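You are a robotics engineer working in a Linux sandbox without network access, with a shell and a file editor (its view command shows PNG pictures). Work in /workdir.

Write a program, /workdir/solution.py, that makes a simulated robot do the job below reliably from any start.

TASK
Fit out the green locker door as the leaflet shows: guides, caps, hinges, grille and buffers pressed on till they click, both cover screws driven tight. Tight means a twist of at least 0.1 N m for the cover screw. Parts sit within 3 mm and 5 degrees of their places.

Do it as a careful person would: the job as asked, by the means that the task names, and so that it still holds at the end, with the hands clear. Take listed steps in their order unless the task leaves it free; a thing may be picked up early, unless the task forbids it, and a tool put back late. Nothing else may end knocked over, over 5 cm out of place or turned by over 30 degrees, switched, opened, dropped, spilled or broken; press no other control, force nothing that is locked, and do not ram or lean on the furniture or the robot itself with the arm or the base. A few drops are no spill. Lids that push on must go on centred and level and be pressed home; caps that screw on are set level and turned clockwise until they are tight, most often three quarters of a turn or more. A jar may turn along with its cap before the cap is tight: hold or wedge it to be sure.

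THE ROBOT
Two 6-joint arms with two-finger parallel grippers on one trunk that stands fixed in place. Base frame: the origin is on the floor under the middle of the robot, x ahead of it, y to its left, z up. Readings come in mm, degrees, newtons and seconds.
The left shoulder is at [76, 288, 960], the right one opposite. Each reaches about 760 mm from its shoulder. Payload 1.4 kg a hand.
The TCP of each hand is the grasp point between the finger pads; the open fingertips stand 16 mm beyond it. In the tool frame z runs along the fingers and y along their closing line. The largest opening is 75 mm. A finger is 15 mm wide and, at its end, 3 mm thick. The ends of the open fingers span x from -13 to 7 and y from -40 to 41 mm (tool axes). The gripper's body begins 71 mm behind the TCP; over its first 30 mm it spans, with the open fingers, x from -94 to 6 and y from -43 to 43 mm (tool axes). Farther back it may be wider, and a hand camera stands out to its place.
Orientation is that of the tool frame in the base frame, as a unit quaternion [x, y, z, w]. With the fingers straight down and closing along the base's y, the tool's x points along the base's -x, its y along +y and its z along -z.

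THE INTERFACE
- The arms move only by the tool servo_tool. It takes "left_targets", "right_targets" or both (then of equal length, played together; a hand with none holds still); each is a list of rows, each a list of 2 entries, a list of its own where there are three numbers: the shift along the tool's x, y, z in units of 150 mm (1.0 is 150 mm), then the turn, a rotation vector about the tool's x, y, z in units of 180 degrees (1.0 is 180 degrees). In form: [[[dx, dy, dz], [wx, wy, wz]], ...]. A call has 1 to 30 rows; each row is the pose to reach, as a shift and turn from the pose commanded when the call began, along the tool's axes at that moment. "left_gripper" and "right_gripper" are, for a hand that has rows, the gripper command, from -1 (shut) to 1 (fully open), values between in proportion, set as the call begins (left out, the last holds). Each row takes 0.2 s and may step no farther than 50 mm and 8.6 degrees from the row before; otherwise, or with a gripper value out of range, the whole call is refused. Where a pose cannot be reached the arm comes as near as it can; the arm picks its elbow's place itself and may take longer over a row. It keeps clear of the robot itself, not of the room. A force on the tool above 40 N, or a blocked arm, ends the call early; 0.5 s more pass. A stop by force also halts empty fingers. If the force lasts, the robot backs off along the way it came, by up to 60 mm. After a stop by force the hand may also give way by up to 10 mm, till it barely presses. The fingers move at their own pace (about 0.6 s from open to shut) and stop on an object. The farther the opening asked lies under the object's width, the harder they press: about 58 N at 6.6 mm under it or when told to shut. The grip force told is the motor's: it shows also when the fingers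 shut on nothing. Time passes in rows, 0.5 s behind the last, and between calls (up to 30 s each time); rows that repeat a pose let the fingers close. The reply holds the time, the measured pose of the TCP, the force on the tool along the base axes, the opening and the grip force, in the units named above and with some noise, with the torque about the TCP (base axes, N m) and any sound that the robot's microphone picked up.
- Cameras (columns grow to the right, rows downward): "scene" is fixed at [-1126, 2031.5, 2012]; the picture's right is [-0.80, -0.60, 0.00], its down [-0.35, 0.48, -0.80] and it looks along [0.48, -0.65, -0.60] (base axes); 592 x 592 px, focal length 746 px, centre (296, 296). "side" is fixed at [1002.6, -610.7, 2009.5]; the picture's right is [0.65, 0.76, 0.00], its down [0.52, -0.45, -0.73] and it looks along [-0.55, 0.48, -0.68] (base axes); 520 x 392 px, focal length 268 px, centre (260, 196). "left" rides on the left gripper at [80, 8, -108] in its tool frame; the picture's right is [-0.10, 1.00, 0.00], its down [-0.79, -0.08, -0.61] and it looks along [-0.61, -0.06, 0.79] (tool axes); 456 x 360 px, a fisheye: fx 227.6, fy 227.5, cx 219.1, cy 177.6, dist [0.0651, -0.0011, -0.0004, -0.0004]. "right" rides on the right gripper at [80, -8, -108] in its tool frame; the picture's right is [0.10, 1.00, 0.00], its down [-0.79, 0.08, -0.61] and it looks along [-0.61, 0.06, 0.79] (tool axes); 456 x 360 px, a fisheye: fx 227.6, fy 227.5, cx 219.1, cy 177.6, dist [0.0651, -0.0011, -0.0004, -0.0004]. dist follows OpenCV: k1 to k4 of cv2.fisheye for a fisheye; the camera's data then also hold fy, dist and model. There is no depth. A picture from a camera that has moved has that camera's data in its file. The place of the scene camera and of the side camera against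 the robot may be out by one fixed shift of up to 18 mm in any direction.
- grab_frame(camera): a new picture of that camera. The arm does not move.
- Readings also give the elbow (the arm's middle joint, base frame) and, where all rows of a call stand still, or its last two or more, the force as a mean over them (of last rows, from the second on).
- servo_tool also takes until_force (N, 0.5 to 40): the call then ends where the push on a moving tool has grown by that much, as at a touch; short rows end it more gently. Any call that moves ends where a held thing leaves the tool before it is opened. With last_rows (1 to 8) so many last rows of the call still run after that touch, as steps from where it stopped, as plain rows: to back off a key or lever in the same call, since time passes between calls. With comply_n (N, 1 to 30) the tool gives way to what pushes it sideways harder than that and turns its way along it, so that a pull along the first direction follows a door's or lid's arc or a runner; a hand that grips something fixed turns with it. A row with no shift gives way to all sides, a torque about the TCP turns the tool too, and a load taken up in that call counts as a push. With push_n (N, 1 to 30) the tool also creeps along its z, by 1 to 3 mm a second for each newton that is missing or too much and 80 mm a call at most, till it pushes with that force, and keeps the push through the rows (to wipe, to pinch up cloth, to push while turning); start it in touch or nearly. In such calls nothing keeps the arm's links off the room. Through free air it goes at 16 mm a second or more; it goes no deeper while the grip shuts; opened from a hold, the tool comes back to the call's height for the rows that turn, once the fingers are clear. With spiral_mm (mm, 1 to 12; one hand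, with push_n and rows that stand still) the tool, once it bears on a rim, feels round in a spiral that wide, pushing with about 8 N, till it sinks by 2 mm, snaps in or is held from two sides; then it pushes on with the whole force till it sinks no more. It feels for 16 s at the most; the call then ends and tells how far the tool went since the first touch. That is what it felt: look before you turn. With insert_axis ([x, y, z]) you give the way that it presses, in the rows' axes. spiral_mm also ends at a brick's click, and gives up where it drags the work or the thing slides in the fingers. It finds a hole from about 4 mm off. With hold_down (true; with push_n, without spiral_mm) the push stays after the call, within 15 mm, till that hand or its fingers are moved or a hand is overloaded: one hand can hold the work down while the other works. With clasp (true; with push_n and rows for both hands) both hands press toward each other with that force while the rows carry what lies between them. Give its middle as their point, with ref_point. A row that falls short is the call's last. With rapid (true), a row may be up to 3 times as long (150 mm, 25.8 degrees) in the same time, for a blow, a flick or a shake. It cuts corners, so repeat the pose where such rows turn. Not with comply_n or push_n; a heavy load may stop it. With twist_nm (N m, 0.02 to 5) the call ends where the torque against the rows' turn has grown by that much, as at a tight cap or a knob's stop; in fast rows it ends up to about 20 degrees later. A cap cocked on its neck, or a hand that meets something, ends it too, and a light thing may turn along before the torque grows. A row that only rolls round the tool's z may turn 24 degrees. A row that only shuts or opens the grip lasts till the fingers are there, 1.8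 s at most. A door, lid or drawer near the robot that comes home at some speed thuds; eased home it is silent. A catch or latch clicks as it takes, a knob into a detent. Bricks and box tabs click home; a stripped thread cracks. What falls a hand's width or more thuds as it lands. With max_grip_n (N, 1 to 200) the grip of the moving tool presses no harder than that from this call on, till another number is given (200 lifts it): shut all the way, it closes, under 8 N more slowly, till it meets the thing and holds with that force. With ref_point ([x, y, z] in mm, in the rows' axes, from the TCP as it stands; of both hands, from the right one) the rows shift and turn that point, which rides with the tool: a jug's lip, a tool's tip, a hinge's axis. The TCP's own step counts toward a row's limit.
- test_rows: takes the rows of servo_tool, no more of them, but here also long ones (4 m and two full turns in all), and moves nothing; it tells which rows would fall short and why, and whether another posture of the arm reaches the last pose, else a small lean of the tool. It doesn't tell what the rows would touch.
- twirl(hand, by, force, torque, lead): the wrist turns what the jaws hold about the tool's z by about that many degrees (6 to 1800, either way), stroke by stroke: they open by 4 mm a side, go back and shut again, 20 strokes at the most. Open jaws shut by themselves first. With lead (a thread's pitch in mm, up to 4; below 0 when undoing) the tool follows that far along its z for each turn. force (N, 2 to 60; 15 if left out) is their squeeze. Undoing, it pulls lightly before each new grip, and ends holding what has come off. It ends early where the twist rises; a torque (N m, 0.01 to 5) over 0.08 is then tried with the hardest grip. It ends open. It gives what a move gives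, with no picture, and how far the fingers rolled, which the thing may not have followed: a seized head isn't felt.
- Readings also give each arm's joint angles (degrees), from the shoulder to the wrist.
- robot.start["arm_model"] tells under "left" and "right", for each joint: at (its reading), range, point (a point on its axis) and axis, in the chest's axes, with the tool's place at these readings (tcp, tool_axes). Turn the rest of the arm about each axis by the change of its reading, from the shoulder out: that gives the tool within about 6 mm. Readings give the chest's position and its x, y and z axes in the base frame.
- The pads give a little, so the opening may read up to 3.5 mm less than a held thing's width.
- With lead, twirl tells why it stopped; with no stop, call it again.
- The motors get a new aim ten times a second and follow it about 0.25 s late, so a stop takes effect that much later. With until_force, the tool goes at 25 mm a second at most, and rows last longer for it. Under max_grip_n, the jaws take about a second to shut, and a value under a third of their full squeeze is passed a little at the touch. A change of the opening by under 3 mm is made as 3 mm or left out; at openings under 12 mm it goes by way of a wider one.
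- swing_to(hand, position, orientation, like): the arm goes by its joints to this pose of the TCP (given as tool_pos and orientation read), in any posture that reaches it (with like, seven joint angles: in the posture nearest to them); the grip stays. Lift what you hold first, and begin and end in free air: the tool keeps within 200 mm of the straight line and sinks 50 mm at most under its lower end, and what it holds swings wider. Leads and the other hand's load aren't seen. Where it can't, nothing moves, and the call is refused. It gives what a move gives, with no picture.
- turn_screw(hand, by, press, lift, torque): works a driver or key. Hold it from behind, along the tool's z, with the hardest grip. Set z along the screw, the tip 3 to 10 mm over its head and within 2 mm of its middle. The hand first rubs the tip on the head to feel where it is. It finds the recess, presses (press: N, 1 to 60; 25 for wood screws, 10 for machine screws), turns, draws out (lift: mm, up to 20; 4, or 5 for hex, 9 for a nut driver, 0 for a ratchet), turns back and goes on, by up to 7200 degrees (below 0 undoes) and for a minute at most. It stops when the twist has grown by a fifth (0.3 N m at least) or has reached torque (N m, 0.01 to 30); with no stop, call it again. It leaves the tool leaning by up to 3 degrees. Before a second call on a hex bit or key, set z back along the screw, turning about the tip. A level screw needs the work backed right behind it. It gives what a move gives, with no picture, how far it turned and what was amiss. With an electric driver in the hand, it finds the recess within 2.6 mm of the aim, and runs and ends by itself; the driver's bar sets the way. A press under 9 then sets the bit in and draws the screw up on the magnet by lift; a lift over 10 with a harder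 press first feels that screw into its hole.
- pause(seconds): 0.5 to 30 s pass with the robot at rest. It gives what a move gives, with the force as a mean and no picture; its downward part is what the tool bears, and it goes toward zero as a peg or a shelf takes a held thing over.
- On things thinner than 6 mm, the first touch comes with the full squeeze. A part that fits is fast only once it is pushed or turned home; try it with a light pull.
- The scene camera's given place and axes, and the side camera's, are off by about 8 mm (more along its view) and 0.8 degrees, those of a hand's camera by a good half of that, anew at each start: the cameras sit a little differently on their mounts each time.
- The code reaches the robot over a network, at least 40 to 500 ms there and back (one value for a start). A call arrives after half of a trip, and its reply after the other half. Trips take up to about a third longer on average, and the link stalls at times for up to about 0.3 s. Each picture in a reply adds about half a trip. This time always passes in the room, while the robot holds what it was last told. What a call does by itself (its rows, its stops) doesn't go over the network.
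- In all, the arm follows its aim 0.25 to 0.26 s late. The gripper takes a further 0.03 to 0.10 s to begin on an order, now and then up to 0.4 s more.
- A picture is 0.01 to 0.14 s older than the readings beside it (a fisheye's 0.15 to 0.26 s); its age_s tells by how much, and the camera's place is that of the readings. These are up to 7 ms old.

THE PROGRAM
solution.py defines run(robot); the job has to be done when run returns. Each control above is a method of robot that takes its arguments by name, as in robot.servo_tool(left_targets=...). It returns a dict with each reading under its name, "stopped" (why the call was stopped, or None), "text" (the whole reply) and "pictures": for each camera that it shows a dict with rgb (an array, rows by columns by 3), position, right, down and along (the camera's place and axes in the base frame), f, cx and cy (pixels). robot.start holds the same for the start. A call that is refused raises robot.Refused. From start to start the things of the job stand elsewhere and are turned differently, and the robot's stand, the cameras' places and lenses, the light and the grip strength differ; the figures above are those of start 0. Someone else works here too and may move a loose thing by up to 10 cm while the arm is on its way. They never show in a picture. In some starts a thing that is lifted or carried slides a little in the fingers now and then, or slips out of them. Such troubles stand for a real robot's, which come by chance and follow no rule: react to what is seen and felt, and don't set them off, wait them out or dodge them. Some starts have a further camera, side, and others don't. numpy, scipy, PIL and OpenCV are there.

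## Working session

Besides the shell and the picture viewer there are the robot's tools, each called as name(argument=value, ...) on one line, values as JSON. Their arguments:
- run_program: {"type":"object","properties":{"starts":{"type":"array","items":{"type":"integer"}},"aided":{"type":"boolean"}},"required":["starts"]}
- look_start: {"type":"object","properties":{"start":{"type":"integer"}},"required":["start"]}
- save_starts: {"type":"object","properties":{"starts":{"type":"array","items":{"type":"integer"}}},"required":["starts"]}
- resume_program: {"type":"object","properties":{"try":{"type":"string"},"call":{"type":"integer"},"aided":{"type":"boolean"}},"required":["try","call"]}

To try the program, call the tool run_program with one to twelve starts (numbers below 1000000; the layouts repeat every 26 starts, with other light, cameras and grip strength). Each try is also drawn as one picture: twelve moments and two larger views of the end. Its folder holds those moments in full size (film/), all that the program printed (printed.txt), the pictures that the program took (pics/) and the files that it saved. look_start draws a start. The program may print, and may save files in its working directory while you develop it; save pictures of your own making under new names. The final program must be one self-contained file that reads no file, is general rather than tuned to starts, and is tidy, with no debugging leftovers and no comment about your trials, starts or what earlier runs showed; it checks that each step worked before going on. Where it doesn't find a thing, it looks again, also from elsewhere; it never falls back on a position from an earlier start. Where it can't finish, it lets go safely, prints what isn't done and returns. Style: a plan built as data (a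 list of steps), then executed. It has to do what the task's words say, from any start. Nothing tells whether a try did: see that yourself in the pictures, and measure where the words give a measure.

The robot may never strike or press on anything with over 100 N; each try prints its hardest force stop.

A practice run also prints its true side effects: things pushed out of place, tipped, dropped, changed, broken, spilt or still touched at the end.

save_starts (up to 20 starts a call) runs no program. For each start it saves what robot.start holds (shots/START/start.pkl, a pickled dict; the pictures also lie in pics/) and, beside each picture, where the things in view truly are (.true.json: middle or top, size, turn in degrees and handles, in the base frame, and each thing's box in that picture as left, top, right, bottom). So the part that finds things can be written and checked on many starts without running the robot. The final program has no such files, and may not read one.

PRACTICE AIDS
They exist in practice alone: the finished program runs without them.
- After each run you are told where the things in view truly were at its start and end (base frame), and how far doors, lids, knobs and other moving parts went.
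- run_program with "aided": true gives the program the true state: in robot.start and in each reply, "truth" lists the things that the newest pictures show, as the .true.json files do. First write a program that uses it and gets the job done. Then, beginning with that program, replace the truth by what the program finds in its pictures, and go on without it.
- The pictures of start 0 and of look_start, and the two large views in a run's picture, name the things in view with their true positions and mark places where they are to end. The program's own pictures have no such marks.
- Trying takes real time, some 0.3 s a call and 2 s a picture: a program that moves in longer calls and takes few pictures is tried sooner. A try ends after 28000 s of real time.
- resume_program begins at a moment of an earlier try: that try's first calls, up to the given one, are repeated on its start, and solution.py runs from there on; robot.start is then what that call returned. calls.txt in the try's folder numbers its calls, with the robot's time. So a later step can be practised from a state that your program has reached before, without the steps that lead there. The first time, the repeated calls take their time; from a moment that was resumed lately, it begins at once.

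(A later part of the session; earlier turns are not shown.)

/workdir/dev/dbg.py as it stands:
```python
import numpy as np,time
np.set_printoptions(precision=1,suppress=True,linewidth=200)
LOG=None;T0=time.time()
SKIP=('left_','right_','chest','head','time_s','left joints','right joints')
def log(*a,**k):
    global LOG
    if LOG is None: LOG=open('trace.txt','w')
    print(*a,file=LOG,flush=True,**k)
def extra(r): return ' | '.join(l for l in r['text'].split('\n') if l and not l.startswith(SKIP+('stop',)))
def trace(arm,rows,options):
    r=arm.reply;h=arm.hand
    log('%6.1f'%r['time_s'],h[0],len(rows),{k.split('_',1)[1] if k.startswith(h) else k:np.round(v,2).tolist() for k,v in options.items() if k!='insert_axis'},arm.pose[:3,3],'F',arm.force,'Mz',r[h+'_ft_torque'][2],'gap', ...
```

```bash
cd /workdir; cat src/60_bench.py src/70_survey.py src/80_plan.py src/99_debug.py
```

```text
# ---------------------------------------------------------------- what the cameras see

CLEAR_OF_HAND = ((0, 0), (456, 280))


@dataclass(eq=False)
class Part:
    kind: Kind
    pose: np.ndarray
    score: float = 0.0
    merit: float = 0.0
    level: bool = False
    fitted: bool = False

    @property
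    def body(self):
        return self.kind.model, self.pose

    @property
    def centre(self):
        return carry(self.pose, self.kind.centre)


class View:
    """A picture from a hand, with the pose and the opening of that hand."""

    def __init__(self, arm, picture):
        self.arm, self.lens, self.pose, self.gap = arm, arm.lens, arm.pose, arm.gap
        self.joints, self.slack = arm.joints, arm.slack
        self.images = {1: picture["rgb"].astype(np.float32)}

    def image(self, scale):
        if scale not in self.images:
            self.images[scale] = cv2.resize(self.images[1], None, fx=1 / scale, fy=1 / scale, interpolation=cv2.INTER_AREA)
        return self.images[scale]

    @property
    def camera(self):
        return self.pose @ self.arm.mount

    def blind(self):
        """Where the hand, or the edge of the lens, hides the room."""
        hidden = self.draw([], None, 1, 1).label[RIM:-RIM, RIM:-RIM] > 0
        hidden[CLEAR_OF_HAND[1][1] - 20:] = True
        hidden |= self.lens.table(1, 1)[2, RIM:-RIM, RIM:-RIM] < np.cos(np.radians(60))
        return cv2.dilate(hidden.astype(np.uint8), np.ones((7, 7))) > 0

    def sees(self, points):
        u, v = np.clip(self.project(points), 0, self.lens.size - 1).astype(int).T
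        return ~self.blind[v, u] & (np.minimum(np.minimum(u, v), self.lens.size[0] - 1 - u) > 0)

    def project(self, points):
        return self.lens.project(carry(inverse(self.camera), points))

    def plan(self, values, grid):
        """Values of the pixels, summed into the cells of a grid in the room."""
        pixels = self.project(grid).astype(np.float32)
        (a, b), (c, d) = np.moveaxis(np.gradient(pixels, axis=(0, 1)), -1, 1)
        return (cv2.remap(values, pixels, None, cv2.INTER_LINEAR).T * np.abs(a * d - b * c).T).T

    def draw(self, bodies, window, scale=1, fine=2):
        """A drawing of these bodies, and after them the hand."""
        eye = inverse(self.camera)
        bodies = bodies + gripper_bodies(self.arm.hand, self.pose, self.gap)
        return Drawing(self.lens, [(model, eye @ pose) for model, pose in bodies], window, scale, fine)

    def window(self, model, pose, margin=8):
        pixels = self.project(carry(pose, model.outline))
        return pixels.min(0) - margin, pixels.max(0) + margin


def fit_mount(arm, views):
    """Find how the camera sits on its hand, from the fingers in its pictures."""
    given, step = nudged(arm.mount, np.array([0, 0, 0, 0, 0.5, 0])), np.zeros(6)
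    for scale in (8, 4, 4, 2, 2, 1, 1):
        arm.mount = nudged(given, step)
        found = [(view.draw([], CLEAR_OF_HAND, scale).marks(view.image(scale), [1, 2]), frame((0, view.gap / 2, 0)))
                 for view in views]
        step, _ = least_squares(lambda x: np.concatenate(
            [marks.errors(arm.lens, inverse(nudged(given, x)) @ pose) for marks, pose in found]) / (1 + len(views)),
            [5, 4, 5, 0.3, 0.3, 0.3], step)
    arm.mount = nudged(given, step)


def fit_view(view, landmarks, others, prior, scales):
    """Move the view's pose till the landmarks lie where the picture shows them. Gives the information and the share that agree."""
    guess, step = view.pose, np.zeros(6)
    for scale in scales:
        marks = view.draw(landmarks + others, CLEAR_OF_HAND, scale).marks(view.image(scale), range(len(landmarks)))

        def errors(x):
            return marks.errors(view.lens, inverse(nudged(guess, x) @ view.arm.mount) @ landmarks[0][1]) / 3

        step, information = least_squares(errors, prior, step, knee=0.8)
        view.pose = nudged(guess, step)
    return information, np.sum(np.abs(errors(step)) < 0.6) / (len(marks.spreads) + 10)


def fit_body(model, guess, views, others, prior, scales, extra=None):
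    """The pose near the guess at which the views show a body; others(view) lists what else is there."""
    middle, step = carry(guess, model.middle), np.zeros(6)
    for scale in scales:
        pose, found = nudged(guess, step, middle), []
        for view in views:
            drawing = view.draw([(model, pose)] + others(view), view.window(model, pose, 4 + 2 * scale), scale)
            found.append((view.lens, inverse(view.camera), drawing.marks(view.image(scale), [0])))

        def errors(x):
            moved = nudged(guess, x, middle)
            return np.concatenate([marks.errors(lens, eye @ moved) / 2 for lens, eye, marks in found]
                                  + [extra(moved) if extra else []])

        step, information = least_squares(errors, prior, step, knee=1.2, rounds=3)
    return nudged(guess, step, middle), information


def level_grid(low, high, cell, height):
    grid = np.moveaxis(np.mgrid[low[0]:high[0]:cell, low[1]:high[1]:cell], 0, -1)
    return np.dstack([grid, np.broadcast_to(height, grid.shape[:2])])


def best_rectangle(plan, grid, low, high, headings):
    """The most that a rectangle can cover of a plan, and its pose there."""
    cell, best = grid[1, 0, 0] - grid[0, 0, 0], []
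    around = np.moveaxis(np.mgrid[-40:41, -40:41], 0, -1) * cell
    for heading in headings:
        spots = around @ rot(heading * Z)[:2, :2]
        inside = ((spots > low) & (spots < high)).all(-1).astype(np.float32)
        scores = cv2.filter2D(plan, -1, inside, borderType=cv2.BORDER_CONSTANT)
        best.append((scores.max(), frame(grid[np.unravel_index(scores.argmax(), scores.shape)], heading * Z)))
    return max(best, key=first)


def find_kit(views):
    """The pose of the kit, in the frame of the views, at which the door best covers the green in their pictures."""
    masks, found = [], []
    for view in views:
        red, green, blue = np.moveaxis(cv2.blur(view.image(1) + 8, (3, 3)), -1, 0)
        masks.append(np.clip((green / np.maximum(red, blue) - 1.06) * 20, -1, 1) * ~view.blind)
    for height in range(670, 870, 10):
        grid = level_grid((150, -600), (950, 600), 6, height)
        plan = sum(view.plan(mask, grid) for view, mask in zip(views, masks))
        found.append(best_rectangle(plan, grid, DOOR.low[:2], DOOR.high[:2], range(-32, 33, 4)))
    score, pose = max(found, key=first)
    return shifted(pose, -DOOR.middle) if score > 8000 else None


# ---------------------------------------------------------------- the bench

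# Poses of the left hand, mirrored for the right: place in the kit's frame, heading, lean, opening.
FIRST_VIEWS = [((440, 130, 970), -20, 30, 75), ((430, -20, 950), -60, 28, 45), ((500, 30, 940), -30, 38, 75),
               ((520, 250, 980), -10, 35, 75), ((350, -100, 990), -55, 25, 75)]
DOOR_VIEWS = [((-130, 0, 110), -85, 15, 30), ((-70, 120, 100), 25, 20, 50),
              ((-120, 130, 90), -40, -10, 10), ((-10, 90, 80), -80, 35, 75), ((60, 70, 90), -15, 35, 75)]
BOARD_VIEWS = [((60, 250, 110), 0, 30, 75), ((50, 420, 110), 5, 30, 75), ((-30, 400, 130), 0, 8, 75),
               ((-30, 250, 130), -5, 8, 75), ((-170, 90, 130), -15, 0, 75), ((-175, 250, 130), -5, 0, 75),
               ((-175, 400, 130), 0, 0, 75)]


class Trouble(Exception):
    """Something did not go as it should."""


class Bench:
    """Both arms, and what they have seen of the kit."""

    def __init__(self, robot):
        self.robot = robot
        self.arms = [Arm(robot, hand) for hand in HANDS]
        self.parts = []

    def bodies(self, *without):
        return [part.body for part in self.parts if part not in without]

    def snap(self, arm):
        reply = self.robot.grab_frame(camera=arm.hand)
        self.truth = getattr(self, "truth", []) + reply.get("truth", [])  #DBG
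        return View(arm, reply["pictures"][arm.hand])

    def locate(self, view, scales=(8, 4, 4, 2, 1, 1)):
        """Find where the hand truly is from its newest view, and let the arm learn from it."""
        guess = view.pose  #DBG
        information, agreement = fit_view(view, LANDMARKS, self.bodies(), view.arm.uncertainty() * 1.5, scales)
        view.arm.learn(view.pose, information)
        log("   look", offset(view.pose, guess), "ok %.2f" % agreement)  #DBG
        return view

    def park(self, arm):
        arm.swing(solve(arm.hand, frame((200, SIDE[arm.hand] * 450, 980), leaning(0, -5)))[0])

    def viewpoint(self, arm, place, heading, lean):
        """The nearest pose to this one that the arm reaches with ease."""
        pose = frame(place, leaning(heading, lean))
        outward = unit((pose[:3, 3] - carry(arm.base, shoulder(arm.hand) + 60 * X)) * (1, 1, 0))
        poses = [nudged(pose, np.r_[-outward * 3 * k, np.cross(outward, Z) * k]) for k in range(-6, 50)]
        margins = arm.reach(np.array(poses))[1]
        return poses[np.argmin(np.abs(np.arange(-6, 50)) + 100 * np.maximum(5 - margins, 0))]

    def survey(self, arm):
        """Find the kit, learn the arm's errors over the door, and look over the arm's side of the board."""
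        side, views, kit = SIDE[arm.hand], [], None
        for place, heading, lean, opening in FIRST_VIEWS:
            if kit is None or len(views) < 3:
                arm.swing(solve(arm.hand, frame(np.multiply(place, (1, side, 1)), leaning(side * heading, lean)))[0],
                          opening=opening, still=3)
                views.append(self.snap(arm))
                if len(views) >= 3:
                    fit_mount(arm, views)
                    kit = find_kit(views)
        if kit is None:
            raise Trouble("the door is not in sight")
        arm.base = inverse(kit)
        for view in views * 2:
            arm.forget(view.joints)
            arm.joints, arm.slack, arm.residue = view.joints, view.slack, np.zeros(6)
            view.pose = arm.pose
            self.locate(view, (8, 8, 8, 8, 4, 4, 4, 2, 2, 1, 1))
        for place, heading, lean, opening in DOOR_VIEWS + BOARD_VIEWS:
            pose = self.viewpoint(arm, np.multiply(place, (1, side, 1)), side * heading, lean)
            arm.swing(arm.joints_for(pose), opening=opening, still=3)
            views.append(self.snap(arm))
            if len(views) == 6:
                fit_mount(arm, views)
            self.locate(views[-1], (8, 8, 4, 4, 4, 2, 2, 1, 1))
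        return views


# ---------------------------------------------------------------- the job

@dataclass(frozen=True)
class Step:
    """A part goes to a place on the door. It is pushed with some force, and may be set down with a lean where the arms are short."""
    name: str
    place: tuple
    heading: float = 0
    push: float = 6
    clicks: bool = False
    lean: float = 0

    @property
    def seat(self):
        return frame(np.add(self.place, FLOOR * Z), self.heading * Z)

    def goals(self):
        model, goals = KINDS[self.name].model, [(self.seat, 0)]
        for lean, low in itertools.product(np.arange(4, self.lean + 1, 4), (Y, -Y) if self.name == "hinge" else (-X,)):
            edge = carry(self.seat, model.corners[np.argmax(model.corners @ low - model.corners[:, 2])])
            goals.append((nudged(self.seat, np.r_[0, 0, 0, lean * np.cross(Z, low)], edge), lean * 0.04))
        return goals


PLAN = [
    Step("lock case", (LOCK, 0, 0)),
    Step("follower", (LOCK, 0, 0)),
    Step("barrel", (LOCK, 22, 0)),
    Step("dead bolt", (LOCK, -26, 2)),
    Step("rod guide", (LOCK - 15, 135, 0), push=22, clicks=True),
    Step("rod guide", (LOCK + 15, -135, 0), push=22, clicks=True),
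    Step("latch rod", (LOCK - 15, 0, 14)),
    Step("latch rod", (LOCK + 15, 0, 14), heading=180),
    Step("lock cover", (LOCK, 0, 0.6)),
    Step("cover screw", (LOCK, 68, 25.6), push=3),
    Step("cover screw", (LOCK, -68, 25.6), push=3),
    Step("grille", (76, 0, 0), push=25, clicks=True, lean=40),
    Step("hinge", (75.7, 108, 0), push=22, clicks=True, lean=8),
    Step("hinge", (75.7, -108, 0), push=22, clicks=True, lean=8),
    Step("stiffener", (22, 0, 0), lean=16),
    Step("push cap", (22, 141.8, 2), push=20, clicks=True),
    Step("push cap", (22, -141.8, 2), push=20, clicks=True),
    Step("buffer", (-92, 103, 0), push=20, clicks=True),
    Step("buffer", (-92, -103, 0), push=20, clicks=True),
]
import sys; sys.path.insert(0, '/workdir/dev')  #DBG
from dbg import trace, log  #DBG
```

```bash
cd /workdir; cat src/64_finding.py
```

```text
# ---------------------------------------------------------------- finding parts

LANDMARKS = [(DOOR, np.eye(4)), (BOARD, np.eye(4))]
FURNITURE = LANDMARKS + [(TABLE_TOP, np.eye(4))]
WORKTOP = (-330, -640), (330, 640)
GROUND = Relief(FURNITURE, *WORKTOP, TABLE - 1)
# A tone is the log of red over green, of blue over green and of brightness.
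# Each paint has a mean tone, a spread, and a rate at which it gets warmer in the shade.
PAINTS = {name: np.array(numbers, np.float32) for name, numbers in {
    "wood": (0.15, -0.19, -0.08, 0.03, 0.04, 0.25, 0.05), "brown": (0.19, -0.19, -0.4, 0.055, 0.06, 0.45, 0.05),
    "green": (-0.23, -0.145, -0.05, 0.04, 0.04, 0.4, 0.08), "table": (0.0, 0.0, 0.0, 0.022, 0.028, 0.27, 0.02),
    "pin": (-0.21, -0.11, -0.1, 0.08, 0.06, 0.35, 0.05), "paper": (0.03, -0.05, 0.3, 0.035, 0.045, 0.4, 0.05),
    "steel": (-0.005, 0.025, 0.28, 0.025, 0.035, 0.38, 0.06), "white": (0.025, -0.015, 0.35, 0.02, 0.03, 0.4, 0.12),
    "brass": (0.16, -0.5, -0.05, 0.04, 0.1, 0.42, 0.42), "cream": (0.055, -0.16, 0.22, 0.025, 0.04, 0.42, 0.2),
    "slate": (0.025, 0.02, -0.75, 0.055, 0.07, 0.36, 0.1), "rubber": (0.05, -0.02, -1.2, 0.065, 0.085, 0.38, 0.1),
    "red": (0.98, -0.1, -0.75, 0.12, 0.07, 0.42, 0.1), "amber": (0.5, -0.72, -0.55, 0.09, 0.2, 0.25, 0.3),
    "black": (0.07, -0.12, -0.7, 0.08, 0.14, 0.5, 0.05), "shade": (0.06, -0.08, -0.55, 0.08, 0.1, 0.55, 0.05),
    "print": (-0.02, -0.05, 0.0, 0.09, 0.07, 0.45, 0.0), "hand": (0.03, -0.04, -1.0, 0.06, 0.07, 0.35, 0.0),
    "void": (0.0, 0.0, 0.0, 0.1, 0.1, 0.6, 0.0)}.items()}
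SURE, ANYTHING, SLACK, ROUGH = 2.0, 1.5, 0.9, 0.05


def likelihood(tones, paint):
    """The log of how likely these tones are for a paint."""
    red, blue, light = np.moveaxis(tones - paint[..., :3], -1, 0)
    red_spread, blue_spread, light_spread, warming = np.moveaxis(paint[..., 3:], -1, 0)
    grain = np.clip(1 - 0.9 * light, 0.85, 2.2)
    hue = ((red + 0.4 * warming * light) / red_spread) ** 2 + ((blue - warming * light) / blue_spread) ** 2
    return (-3.5 * np.log1p((hue / grain ** 2 + (light / light_spread) ** 2) / 4)
            - np.log(red_spread * blue_spread * light_spread * grain))


def widened(mask, size):
    return cv2.dilate(mask.astype(np.uint8), np.ones((size, size))) > 0


class Evidence:
    """What a view says about things that lie there besides the known bodies."""

    def __init__(self, view, bodies):
        self.view, self.bodies = view, list(bodies)
        self.logs = np.log(view.image(1) + 12)
        self.tones = np.dstack([self.logs[..., 0] - self.logs[..., 1], self.logs[..., 2] - self.logs[..., 1], self.logs.mean(-1)])
        self.known, self.heights, self.trust = np.zeros((3, *view.blind.shape), np.float32)
        drawing = view.draw(self.bodies, None, 1, 1)
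        paints = np.array(drawing.paints)
        tops = [drawing.inner((paints == name)[drawing.label]) & ~view.blind for name in ("wood", "green", "table")]
        tinted = np.concatenate([self.tones[top] - PAINTS[name][:3] for top, name in zip(tops, ("wood", "green"))])
        if len(tinted) > 2000:
            view.arm.cast = np.median(tinted, 0)
        self.tones -= view.arm.cast
        self.expect(drawing, np.ones(view.blind.shape, bool))
        for top, name, level, tight in zip(tops, ("wood", "green", "table"), (0, FLOOR, TABLE),
                                           ((0.03, 0.035, 0.08), (0.03, 0.03, 0.08), (0.02, 0.025, 0.045))):
            flat = top & (np.abs(self.heights - level) < 0.1) & (self.trust == 1)
            bare = self.open_ground(flat) if name == "table" else flat
            lighter = (self.tones - self.smooth(bare, PAINTS[name][:3], PAINTS[name][3:6]))[flat]
            shaded = np.maximum(self.known[flat] - np.where(lighter[:, 2] > 0, 2.5, 1), ANYTHING)
            self.known[flat] = np.maximum(likelihood(lighter, np.r_[0, 0, 0, tight, 0]), shaded)

    def expect(self, drawing, mask):
        """Take what a drawing shows at these pixels as known."""
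        area, label = drawing.area, drawing.inner(drawing.label)
        names, paint = np.unique(drawing.paints, return_inverse=True)
        known, square = np.full(label.shape, ANYTHING, np.float32), np.ones((3, 3))
        for index in np.unique(paint[label]):
            mine = widened(paint[label] == index, 3)
            known[mine] = np.maximum(known[mine], likelihood(self.tones[area][mine], PAINTS[names[index]]))
        edges = cv2.morphologyEx(drawing.group[label].astype(np.float32), cv2.MORPH_GRADIENT, square) > 0
        trust = np.where(edges, 0.5, 1) * ~self.view.blind[area] * (label > 0)
        heights = self.view.camera[2, 3] + drawing.inner(np.tensordot(self.view.camera[2, :3], drawing.rays, 1) / drawing.nearness)
        for old, new in ((self.known, known), (self.trust, trust), (self.heights, heights)):
            old[area][mask] = new[mask]

    def add(self, body):
        drawing = self.view.draw([body] + self.bodies, self.view.window(*body, 3), 1, 1)
        mine = widened(drawing.inner(drawing.owner[drawing.label] == 0), 3)
        self.expect(drawing, mine)
        self.trust[drawing.area][mine] *= 0.3
        self.bodies.append(body)

    def open_ground(self, flat):
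        """The wide stretches of a flat top that no sharp edge fences off."""
        slope = np.hypot(*np.gradient(cv2.GaussianBlur(self.tones[..., 2], (0, 0), 1.2)))
        calm = cv2.erode((flat & (slope < 0.02)).astype(np.uint8), np.ones((3, 3)))
        _, patch, sizes, _ = cv2.connectedComponentsWithStats(calm, connectivity=4)
        return (calm > 0) & (sizes[patch, cv2.CC_STAT_AREA] > 0.3 * sizes[1:, cv2.CC_STAT_AREA].max(initial=0))

    def smooth(self, flat, mean, spread):
        """The tone of a flat top around each pixel, with its soft shadows but without what lies on it."""
        tones, flat = self.tones[1::4, 1::4], flat[1::4, 1::4]
        local = np.broadcast_to(mean, tones.shape)
        for width, share in ((10, 1), (5, 0.6), (2.5, 0.4), (1.5, 0.25)):
            weight = flat * np.exp(-0.5 * (((tones - local) / (spread * (1, 1, share))) ** 2).sum(-1))
            sums = cv2.GaussianBlur(np.dstack([(tones - local) * weight[..., None], weight]).astype(np.float32), (0, 0), width)
            local = local + sums[..., :3] / (sums[..., 3:] + 0.03)
        return cv2.resize(local, self.tones.shape[1::-1])

    def odds(self, paint, top):
        """For each pixel, the odds that this paint shows there on something no higher than the top."""
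        odds = np.clip(likelihood(self.tones, PAINTS[paint]) - self.known, -SURE, SURE) * self.trust
        odds[(odds < 0) & (self.heights > top + 8)] *= 0.3
        return odds

    def colours(self, body, paint):
        """How much better the colours are explained with this body, the pixels that it takes, and how dark its holes are."""
        drawing = self.view.draw([body] + self.bodies, self.view.window(*body, 5), 1, 1)
        label = drawing.inner(drawing.label)
        mine = drawing.owner[label] == 0
        tones, trust, known = (values[drawing.area] for values in (self.tones, self.trust, self.known))
        inside = np.tanh((likelihood(tones[mine], np.array([PAINTS[name] for name in drawing.paints])[label[mine]]) - known[mine]) / (2 * SURE))
        ring = widened(mine, 9) & ~widened(mine, 3)
        around = np.tanh((likelihood(tones[ring], PAINTS[paint]) - known[ring]) / (2 * SURE))
        pits = mine & (np.array(drawing.paints) == "black")[label] & (trust > 0)
        rims = mine & widened(pits, 5) & ~pits
        depth = np.tanh((tones[rims, 2].mean() - tones[pits, 2].mean() - 0.17) / 0.15) if rims.any() else 0
        return inside @ trust[mine] - np.maximum(around - 0.2, 0) @ trust[ring], trust[mine].sum(), depth * min(pits.sum(), 40) ** 0.5

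    def edges(self, body):
        """How much better the edges are explained with this body, and the tiles that its edges cross."""
        window = self.view.window(*body, 2)
        drawing, empty = self.view.draw([body] + self.bodies, window), self.view.draw(self.bodies, window)
        crossed = drawing.by_tile(sum(drawing.inner(border) for border in drawing.borders([0])))
        chosen = np.nonzero((crossed > 0) & (drawing.by_tile(self.view.blind[drawing.area]) < 0.5))
        if not len(chosen[0]):
            return 0.0, 0
        image = 60 * self.logs
        return (empty.misfit(image, chosen) - drawing.misfit(image, chosen)).sum(), len(chosen[0])


def paint_plans(evidence, paints, grid):
    """For each paint, how well the views agree on it just above each cell of the ground."""
    best = -np.inf
    for height in (4, 14):
        level, total = np.dstack([grid[..., :2], np.minimum(GROUND.at(grid), FLOOR) + height]), 0
        for each in evidence:
            total += each.view.plan(np.dstack([~each.view.blind * np.float32(1)] + [each.odds(paint, height) for paint in paints]), level)
        best = np.maximum(best, total[..., 1:] / (total[..., :1] + 4))
    return dict(zip(paints, np.moveaxis(np.maximum(best, -0.2), -1, 0)))


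def likely_spots(kind, plan, grid, count):
    """The peaks of a paint's plan, at the size of this kind of part."""
    width, spots = np.median(kind.model.high - kind.model.low), []
    plan = cv2.GaussianBlur(plan, (0, 0), np.clip(width / 4, 2.5, 10) / (grid[1, 0, 0] - grid[0, 0, 0]))
    while len(spots) < count and plan.max() > 0.02:
        spots.append(grid[np.unravel_index(plan.argmax(), plan.shape)])
        plan[np.linalg.norm(grid - spots[-1], axis=-1) < np.clip(kind.model.radius * 0.9, 18, 45)] = 0
    return spots


def best_views(evidence, points, count):
    """The views that show the points largest, from different sides if they can."""
    middle, chosen = points.mean(0), []
    worth = {each: each.view.sees(points).mean() / np.linalg.norm(each.view.camera[:3, 3] - middle) ** 2 for each in evidence}
    while len(chosen) < count and max(worth.values()) > 0:
        chosen.append(max(worth, key=worth.get))
        for each in worth:
            apart = angle_between(each.view.camera[:3, 3] - middle, chosen[-1].view.camera[:3, 3] - middle)
            worth[each] *= (each is not chosen[-1]) * min(1, 0.4 + apart / 40)
    return chosen


def laid(kind, pose, spot):
    """The pose shifted so that the part lies on the furniture with its centre over the spot."""
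    pose = shifted(pose, (spot - carry(pose, kind.centre)) * (1, 1, 0))
    return shifted(pose, -Z * GROUND.clearance(carry(pose, kind.filling)))


def outlines(kind, evidence, poses, spot, reach):
    """For each pose, the shift within reach at which the part's outline best covers its paint, and how well."""
    cell, level = kind.cell, np.clip(GROUND.at(spot), TABLE, FLOOR)
    half, slide = int((kind.model.radius * 1.15 + 25) / cell), int(reach / cell)
    grid = level_grid(spot - (half + slide) * cell, spot + (half + slide + 0.5) * cell, cell, level)
    plans = np.dstack([each.view.plan(each.odds(kind.paint, level), grid) for each in evidence])
    plans = np.maximum(plans, plans / 2).astype(np.float32)
    worth = np.array([SURE * each.view.plan(each.trust, grid[half:, half:][:2 * slide + 2, :2 * slide + 2]).mean() + 0.1 for each in evidence])
    eyes = np.array([each.view.camera[:3, 3] for each in evidence], np.float32)[:, None]
    found = []
    for pose in poses:
        points = carry(pose, kind.filling).astype(np.float32)
        cast = eyes[..., :2] + (points[:, :2] - eyes[..., :2]) * (eyes[..., 2:] - level) / np.maximum(eyes[..., 2:] - points[:, 2:], 20)
        cells = np.clip((cast - spot[:2]) / cell + half + 0.5, 0, 2 * half).astype(int)
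        low, high = cells.min((0, 1)), cells.max((0, 1)) + 1
        outline = np.zeros((*(high - low), len(eyes)), np.float32)
        outline[cells[..., 0] - low[0], cells[..., 1] - low[1], np.arange(len(eyes))[:, None]] = 1
        scores = cv2.matchTemplate(plans[low[0]:high[0] + 2 * slide, low[1]:high[1] + 2 * slide], outline, cv2.TM_CCORR)
        shift = (np.array(np.unravel_index(scores.argmax(), scores.shape)) - slide) * cell
        found.append((scores.max(), shifted(pose, (*shift, 0)), scores.max() / (outline.sum((0, 1)) @ worth)))
    return sorted(found, key=first, reverse=True)


def rough_poses(kind, evidence, spot, count):
    """The most promising poses of a part near a spot."""
    radius = kind.model.radius
    step, rests = np.degrees(2.6 * kind.cell / radius), kind.rests[:1 if radius > 70 else None]
    poses = [laid(kind, pose, spot) for rest, _ in rests for pose in kind.headings(rest, step * 1.5)]
    found = outlines(kind, evidence, poses, spot, max(14, radius * 0.9))
    log("      rough", kind.name, spot, "%.2f" % found[0][2])  #DBG
    if found[0][2] < ROUGH:
        return []
    spot = carry(found[0][1], kind.centre) * (1, 1, 0)
    poses = [pose for rest, _ in kind.rests for pose in kind.headings(rest, step)]
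    if radius > 40:
        axis = np.argmax(kind.model.high - kind.model.low)
        poses = [pose for pose in poses if any(abs(pose[:3, axis] @ other[:3, axis]) > np.cos(np.radians(2 * step)) for _, other, _ in found[:6])]
    around = np.array([X, Y, -X, -Y])
    slope = (GROUND.at(spot + around * radius * 0.8) > TABLE + 1) @ around
    if slope.any() and kind.tumbles:
        leans = (20, 40) if radius < 30 else (np.degrees(6 / radius), np.degrees(13 / radius))
        poses += [frame(turn=np.cross(unit(slope), Z) * lean) @ pose for lean in leans for pose in poses]
    chosen = []
    for _, pose, _ in outlines(kind, evidence, [laid(kind, pose, spot) for pose in poses], spot, 10):
        if len(chosen) < count and all(np.linalg.norm(kind.apart(pose, other)[3:]) > 35 for other in chosen):
            chosen.append(pose)
    return chosen


def judged(kind, pose, evidence):
    """The part at this pose, with how much of the views it explains and how well."""
    colours, pixels, holes = np.sum([each.colours((kind.model, pose), kind.paint) for each in evidence], 0)
    edges, tiles = np.sum([each.edges((kind.model, pose)) for each in evidence], 0)
    part = Part(kind, pose, colours / 30 + edges + holes, min(2 * colours / (pixels + 20) + SLACK, edges / (tiles + 2)))
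    part.info = "%d/%.2f/%.2f" % (part.score, 2 * colours / (pixels + 20), edges / (tiles + 2))  #DBG
    return part


def refined(kind, pose, evidence, scales, level=False):
    """The part near this pose that fits the views; a level one only slides and turns about the upright."""
    turn = min(12, 300 / kind.model.radius)
    prior = np.array([6, 6, 4, turn, turn, turn]) * ((1, 1, 0.1, 0.01, 0.01, 1) if level else 1)
    others = {each.view: each.bodies for each in evidence}
    part = judged(kind, fit_body(kind.model, pose, list(others), others.get, prior, scales)[0], evidence)
    part.level = level
    return part


def rested(kind, pose):
    """The pose to which a part would sink and tip on the furniture."""
    leans = np.mgrid[-4:5, -4:5, 0:1].reshape(3, -1).T
    centre = carry(pose, kind.centre)
    for step in (4, 0.9, 0.2):
        turns = Rotation.from_rotvec(leans * step, degrees=True).as_matrix()
        sinks = GROUND.clearance((carry(pose, kind.filling) - centre) @ turns.swapaxes(1, 2) + centre)
        pose = nudged(pose, np.r_[0, 0, 0, leans[np.argmax(sinks - 1e-4 * np.abs(leans).sum(1))] * step], centre)
    return laid(kind, pose, centre)


def settled(part, evidence):
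    """The part in the nearest pose in which it would lie still on the furniture, if the views allow that."""
    other = part
    for _ in range(2):
        other = refined(part.kind, rested(part.kind, other.pose), evidence, (1,), True)
    return other if other.score > 0.87 * part.score else part


def ranked(parts):
    return sorted(parts, key=lambda part: -part.score)


def find_near(kind, evidence, spot):
    """The best account of a part of this kind near the spot, or None."""
    radius = kind.model.radius
    around = np.array([X, Y, -X, -Y, 0 * Z]) * min(radius, 80) * 0.6
    evidence = best_views(evidence, spot + around + np.clip(GROUND.at(spot), TABLE, FLOOR) * Z, 4)
    if not evidence:
        return None
    parts = ranked(refined(kind, pose, evidence, (2, 2, 1)) for pose in rough_poses(kind, evidence, spot, 6 if radius < 45 else 3))
    if not parts or parts[0].merit < 0.3:
        return None
    parts = ranked(refined(kind, part.pose, evidence, (2, 1, 1)) for part in parts[:2])
    parts = ranked(parts + [refined(kind, pose, evidence, (2, 1, 1)) for pose in kind.twins(parts[0].pose)])
    parts.insert(0, settled(parts[0], evidence))
    log("   ", kind.name, parts[0].centre.round(), parts[0].level, *["%s t%d" % (p.info, angle_between(p.pose[:3, 2], Z)) for p in parts])  #DBG
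    return parts[0]


def overlap(a, b):
    """The share of the smaller of two parts that lies within the other."""
    small, large = sorted((a, b), key=lambda part: part.kind.model.radius)
    return np.mean(large.kind.model.distance(carry(inverse(large.pose) @ small.pose, small.kind.filling[::5])) < 1)


def find_leaflet(evidence):
    kind, grid = KINDS["leaflet"], level_grid((BOARD.high[0] + 24, -600), (330, 600), 6, TABLE)
    plan = sum(each.view.plan(np.clip(7.5 - each.known, -SURE, SURE) * each.trust, grid) for each in evidence)
    plan /= sum(each.view.plan(each.trust, grid) for each in evidence) + 1
    pose = best_rectangle(plan, grid, (0, -215), (120, 215), range(-20, 21, 2))[1]
    evidence = best_views(evidence, carry(pose, kind.filling[::50]), 5)
    poses = [fit_body(kind.model, shifted(pose, X * shift), [each.view for each in evidence], lambda view: FURNITURE,
                      np.array([30, 30, 1, 0.5, 0.5, 5]), (8, 8, 8, 4, 4, 2))[0] for shift in (0, -20, -40)]
    return Part(kind, max(poses, key=lambda pose: sum(each.edges((kind.model, pose))[0] for each in evidence)))


def find_parts(evidence, names, low=WORKTOP[0], high=WORKTOP[1]):
    """As many of the named parts as the views show, the plainest first. Each one found becomes known to the evidence."""
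    found, tried, names, grid = [], [], list(names), level_grid(low, high, 3, 0)
    taken = Relief([body for body in evidence[0].bodies if body[0] not in (DOOR, BOARD, TABLE_TOP)], *WORKTOP, -np.inf, 3)

    def account(name, spot):
        for kind, place, part in tried:
            if kind == name and np.linalg.norm(place - spot) < 8:
                return part
        tried.append((name, spot, find_near(KINDS[name], evidence, spot)))
        return tried[-1][2]

    for count, least in ((2, 1.4), (5, 1.25), (6, 0.9), (10, 0.5)):
        plans = paint_plans(evidence, sorted({KINDS[name].paint for name in names}), grid) if names else {}
        for name in sorted(names, key=lambda name: -KINDS[name].bulk):
            if count < 6 and KINDS[name].model.radius < 13 and len(names) > names.count(name):
                continue
            free = (GROUND.at(grid) >= TABLE) & np.isinf(taken.grown(3).at(grid))
            offers = []
            for spot in likely_spots(KINDS[name], plans[KINDS[name].paint] * free, grid, count):
                part = account(name, spot)
                if part and part.merit > least and all(overlap(part, other) < 0.15 for other in found):
                    offers.append(part)
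                    if part.merit > 1.4:
                        break
            if offers:
                part = max(offers, key=lambda part: part.merit)
                found.append(part)
                names.remove(name)
                tried = [each for each in tried if np.linalg.norm((each[1] - part.centre)[:2]) > part.kind.model.radius + 20]
                log("found", name, part.centre.round(), part.info, part.level)  #DBG
                taken.add(*part.body)
                for each in evidence:
                    each.add(part.body)
    return found
```

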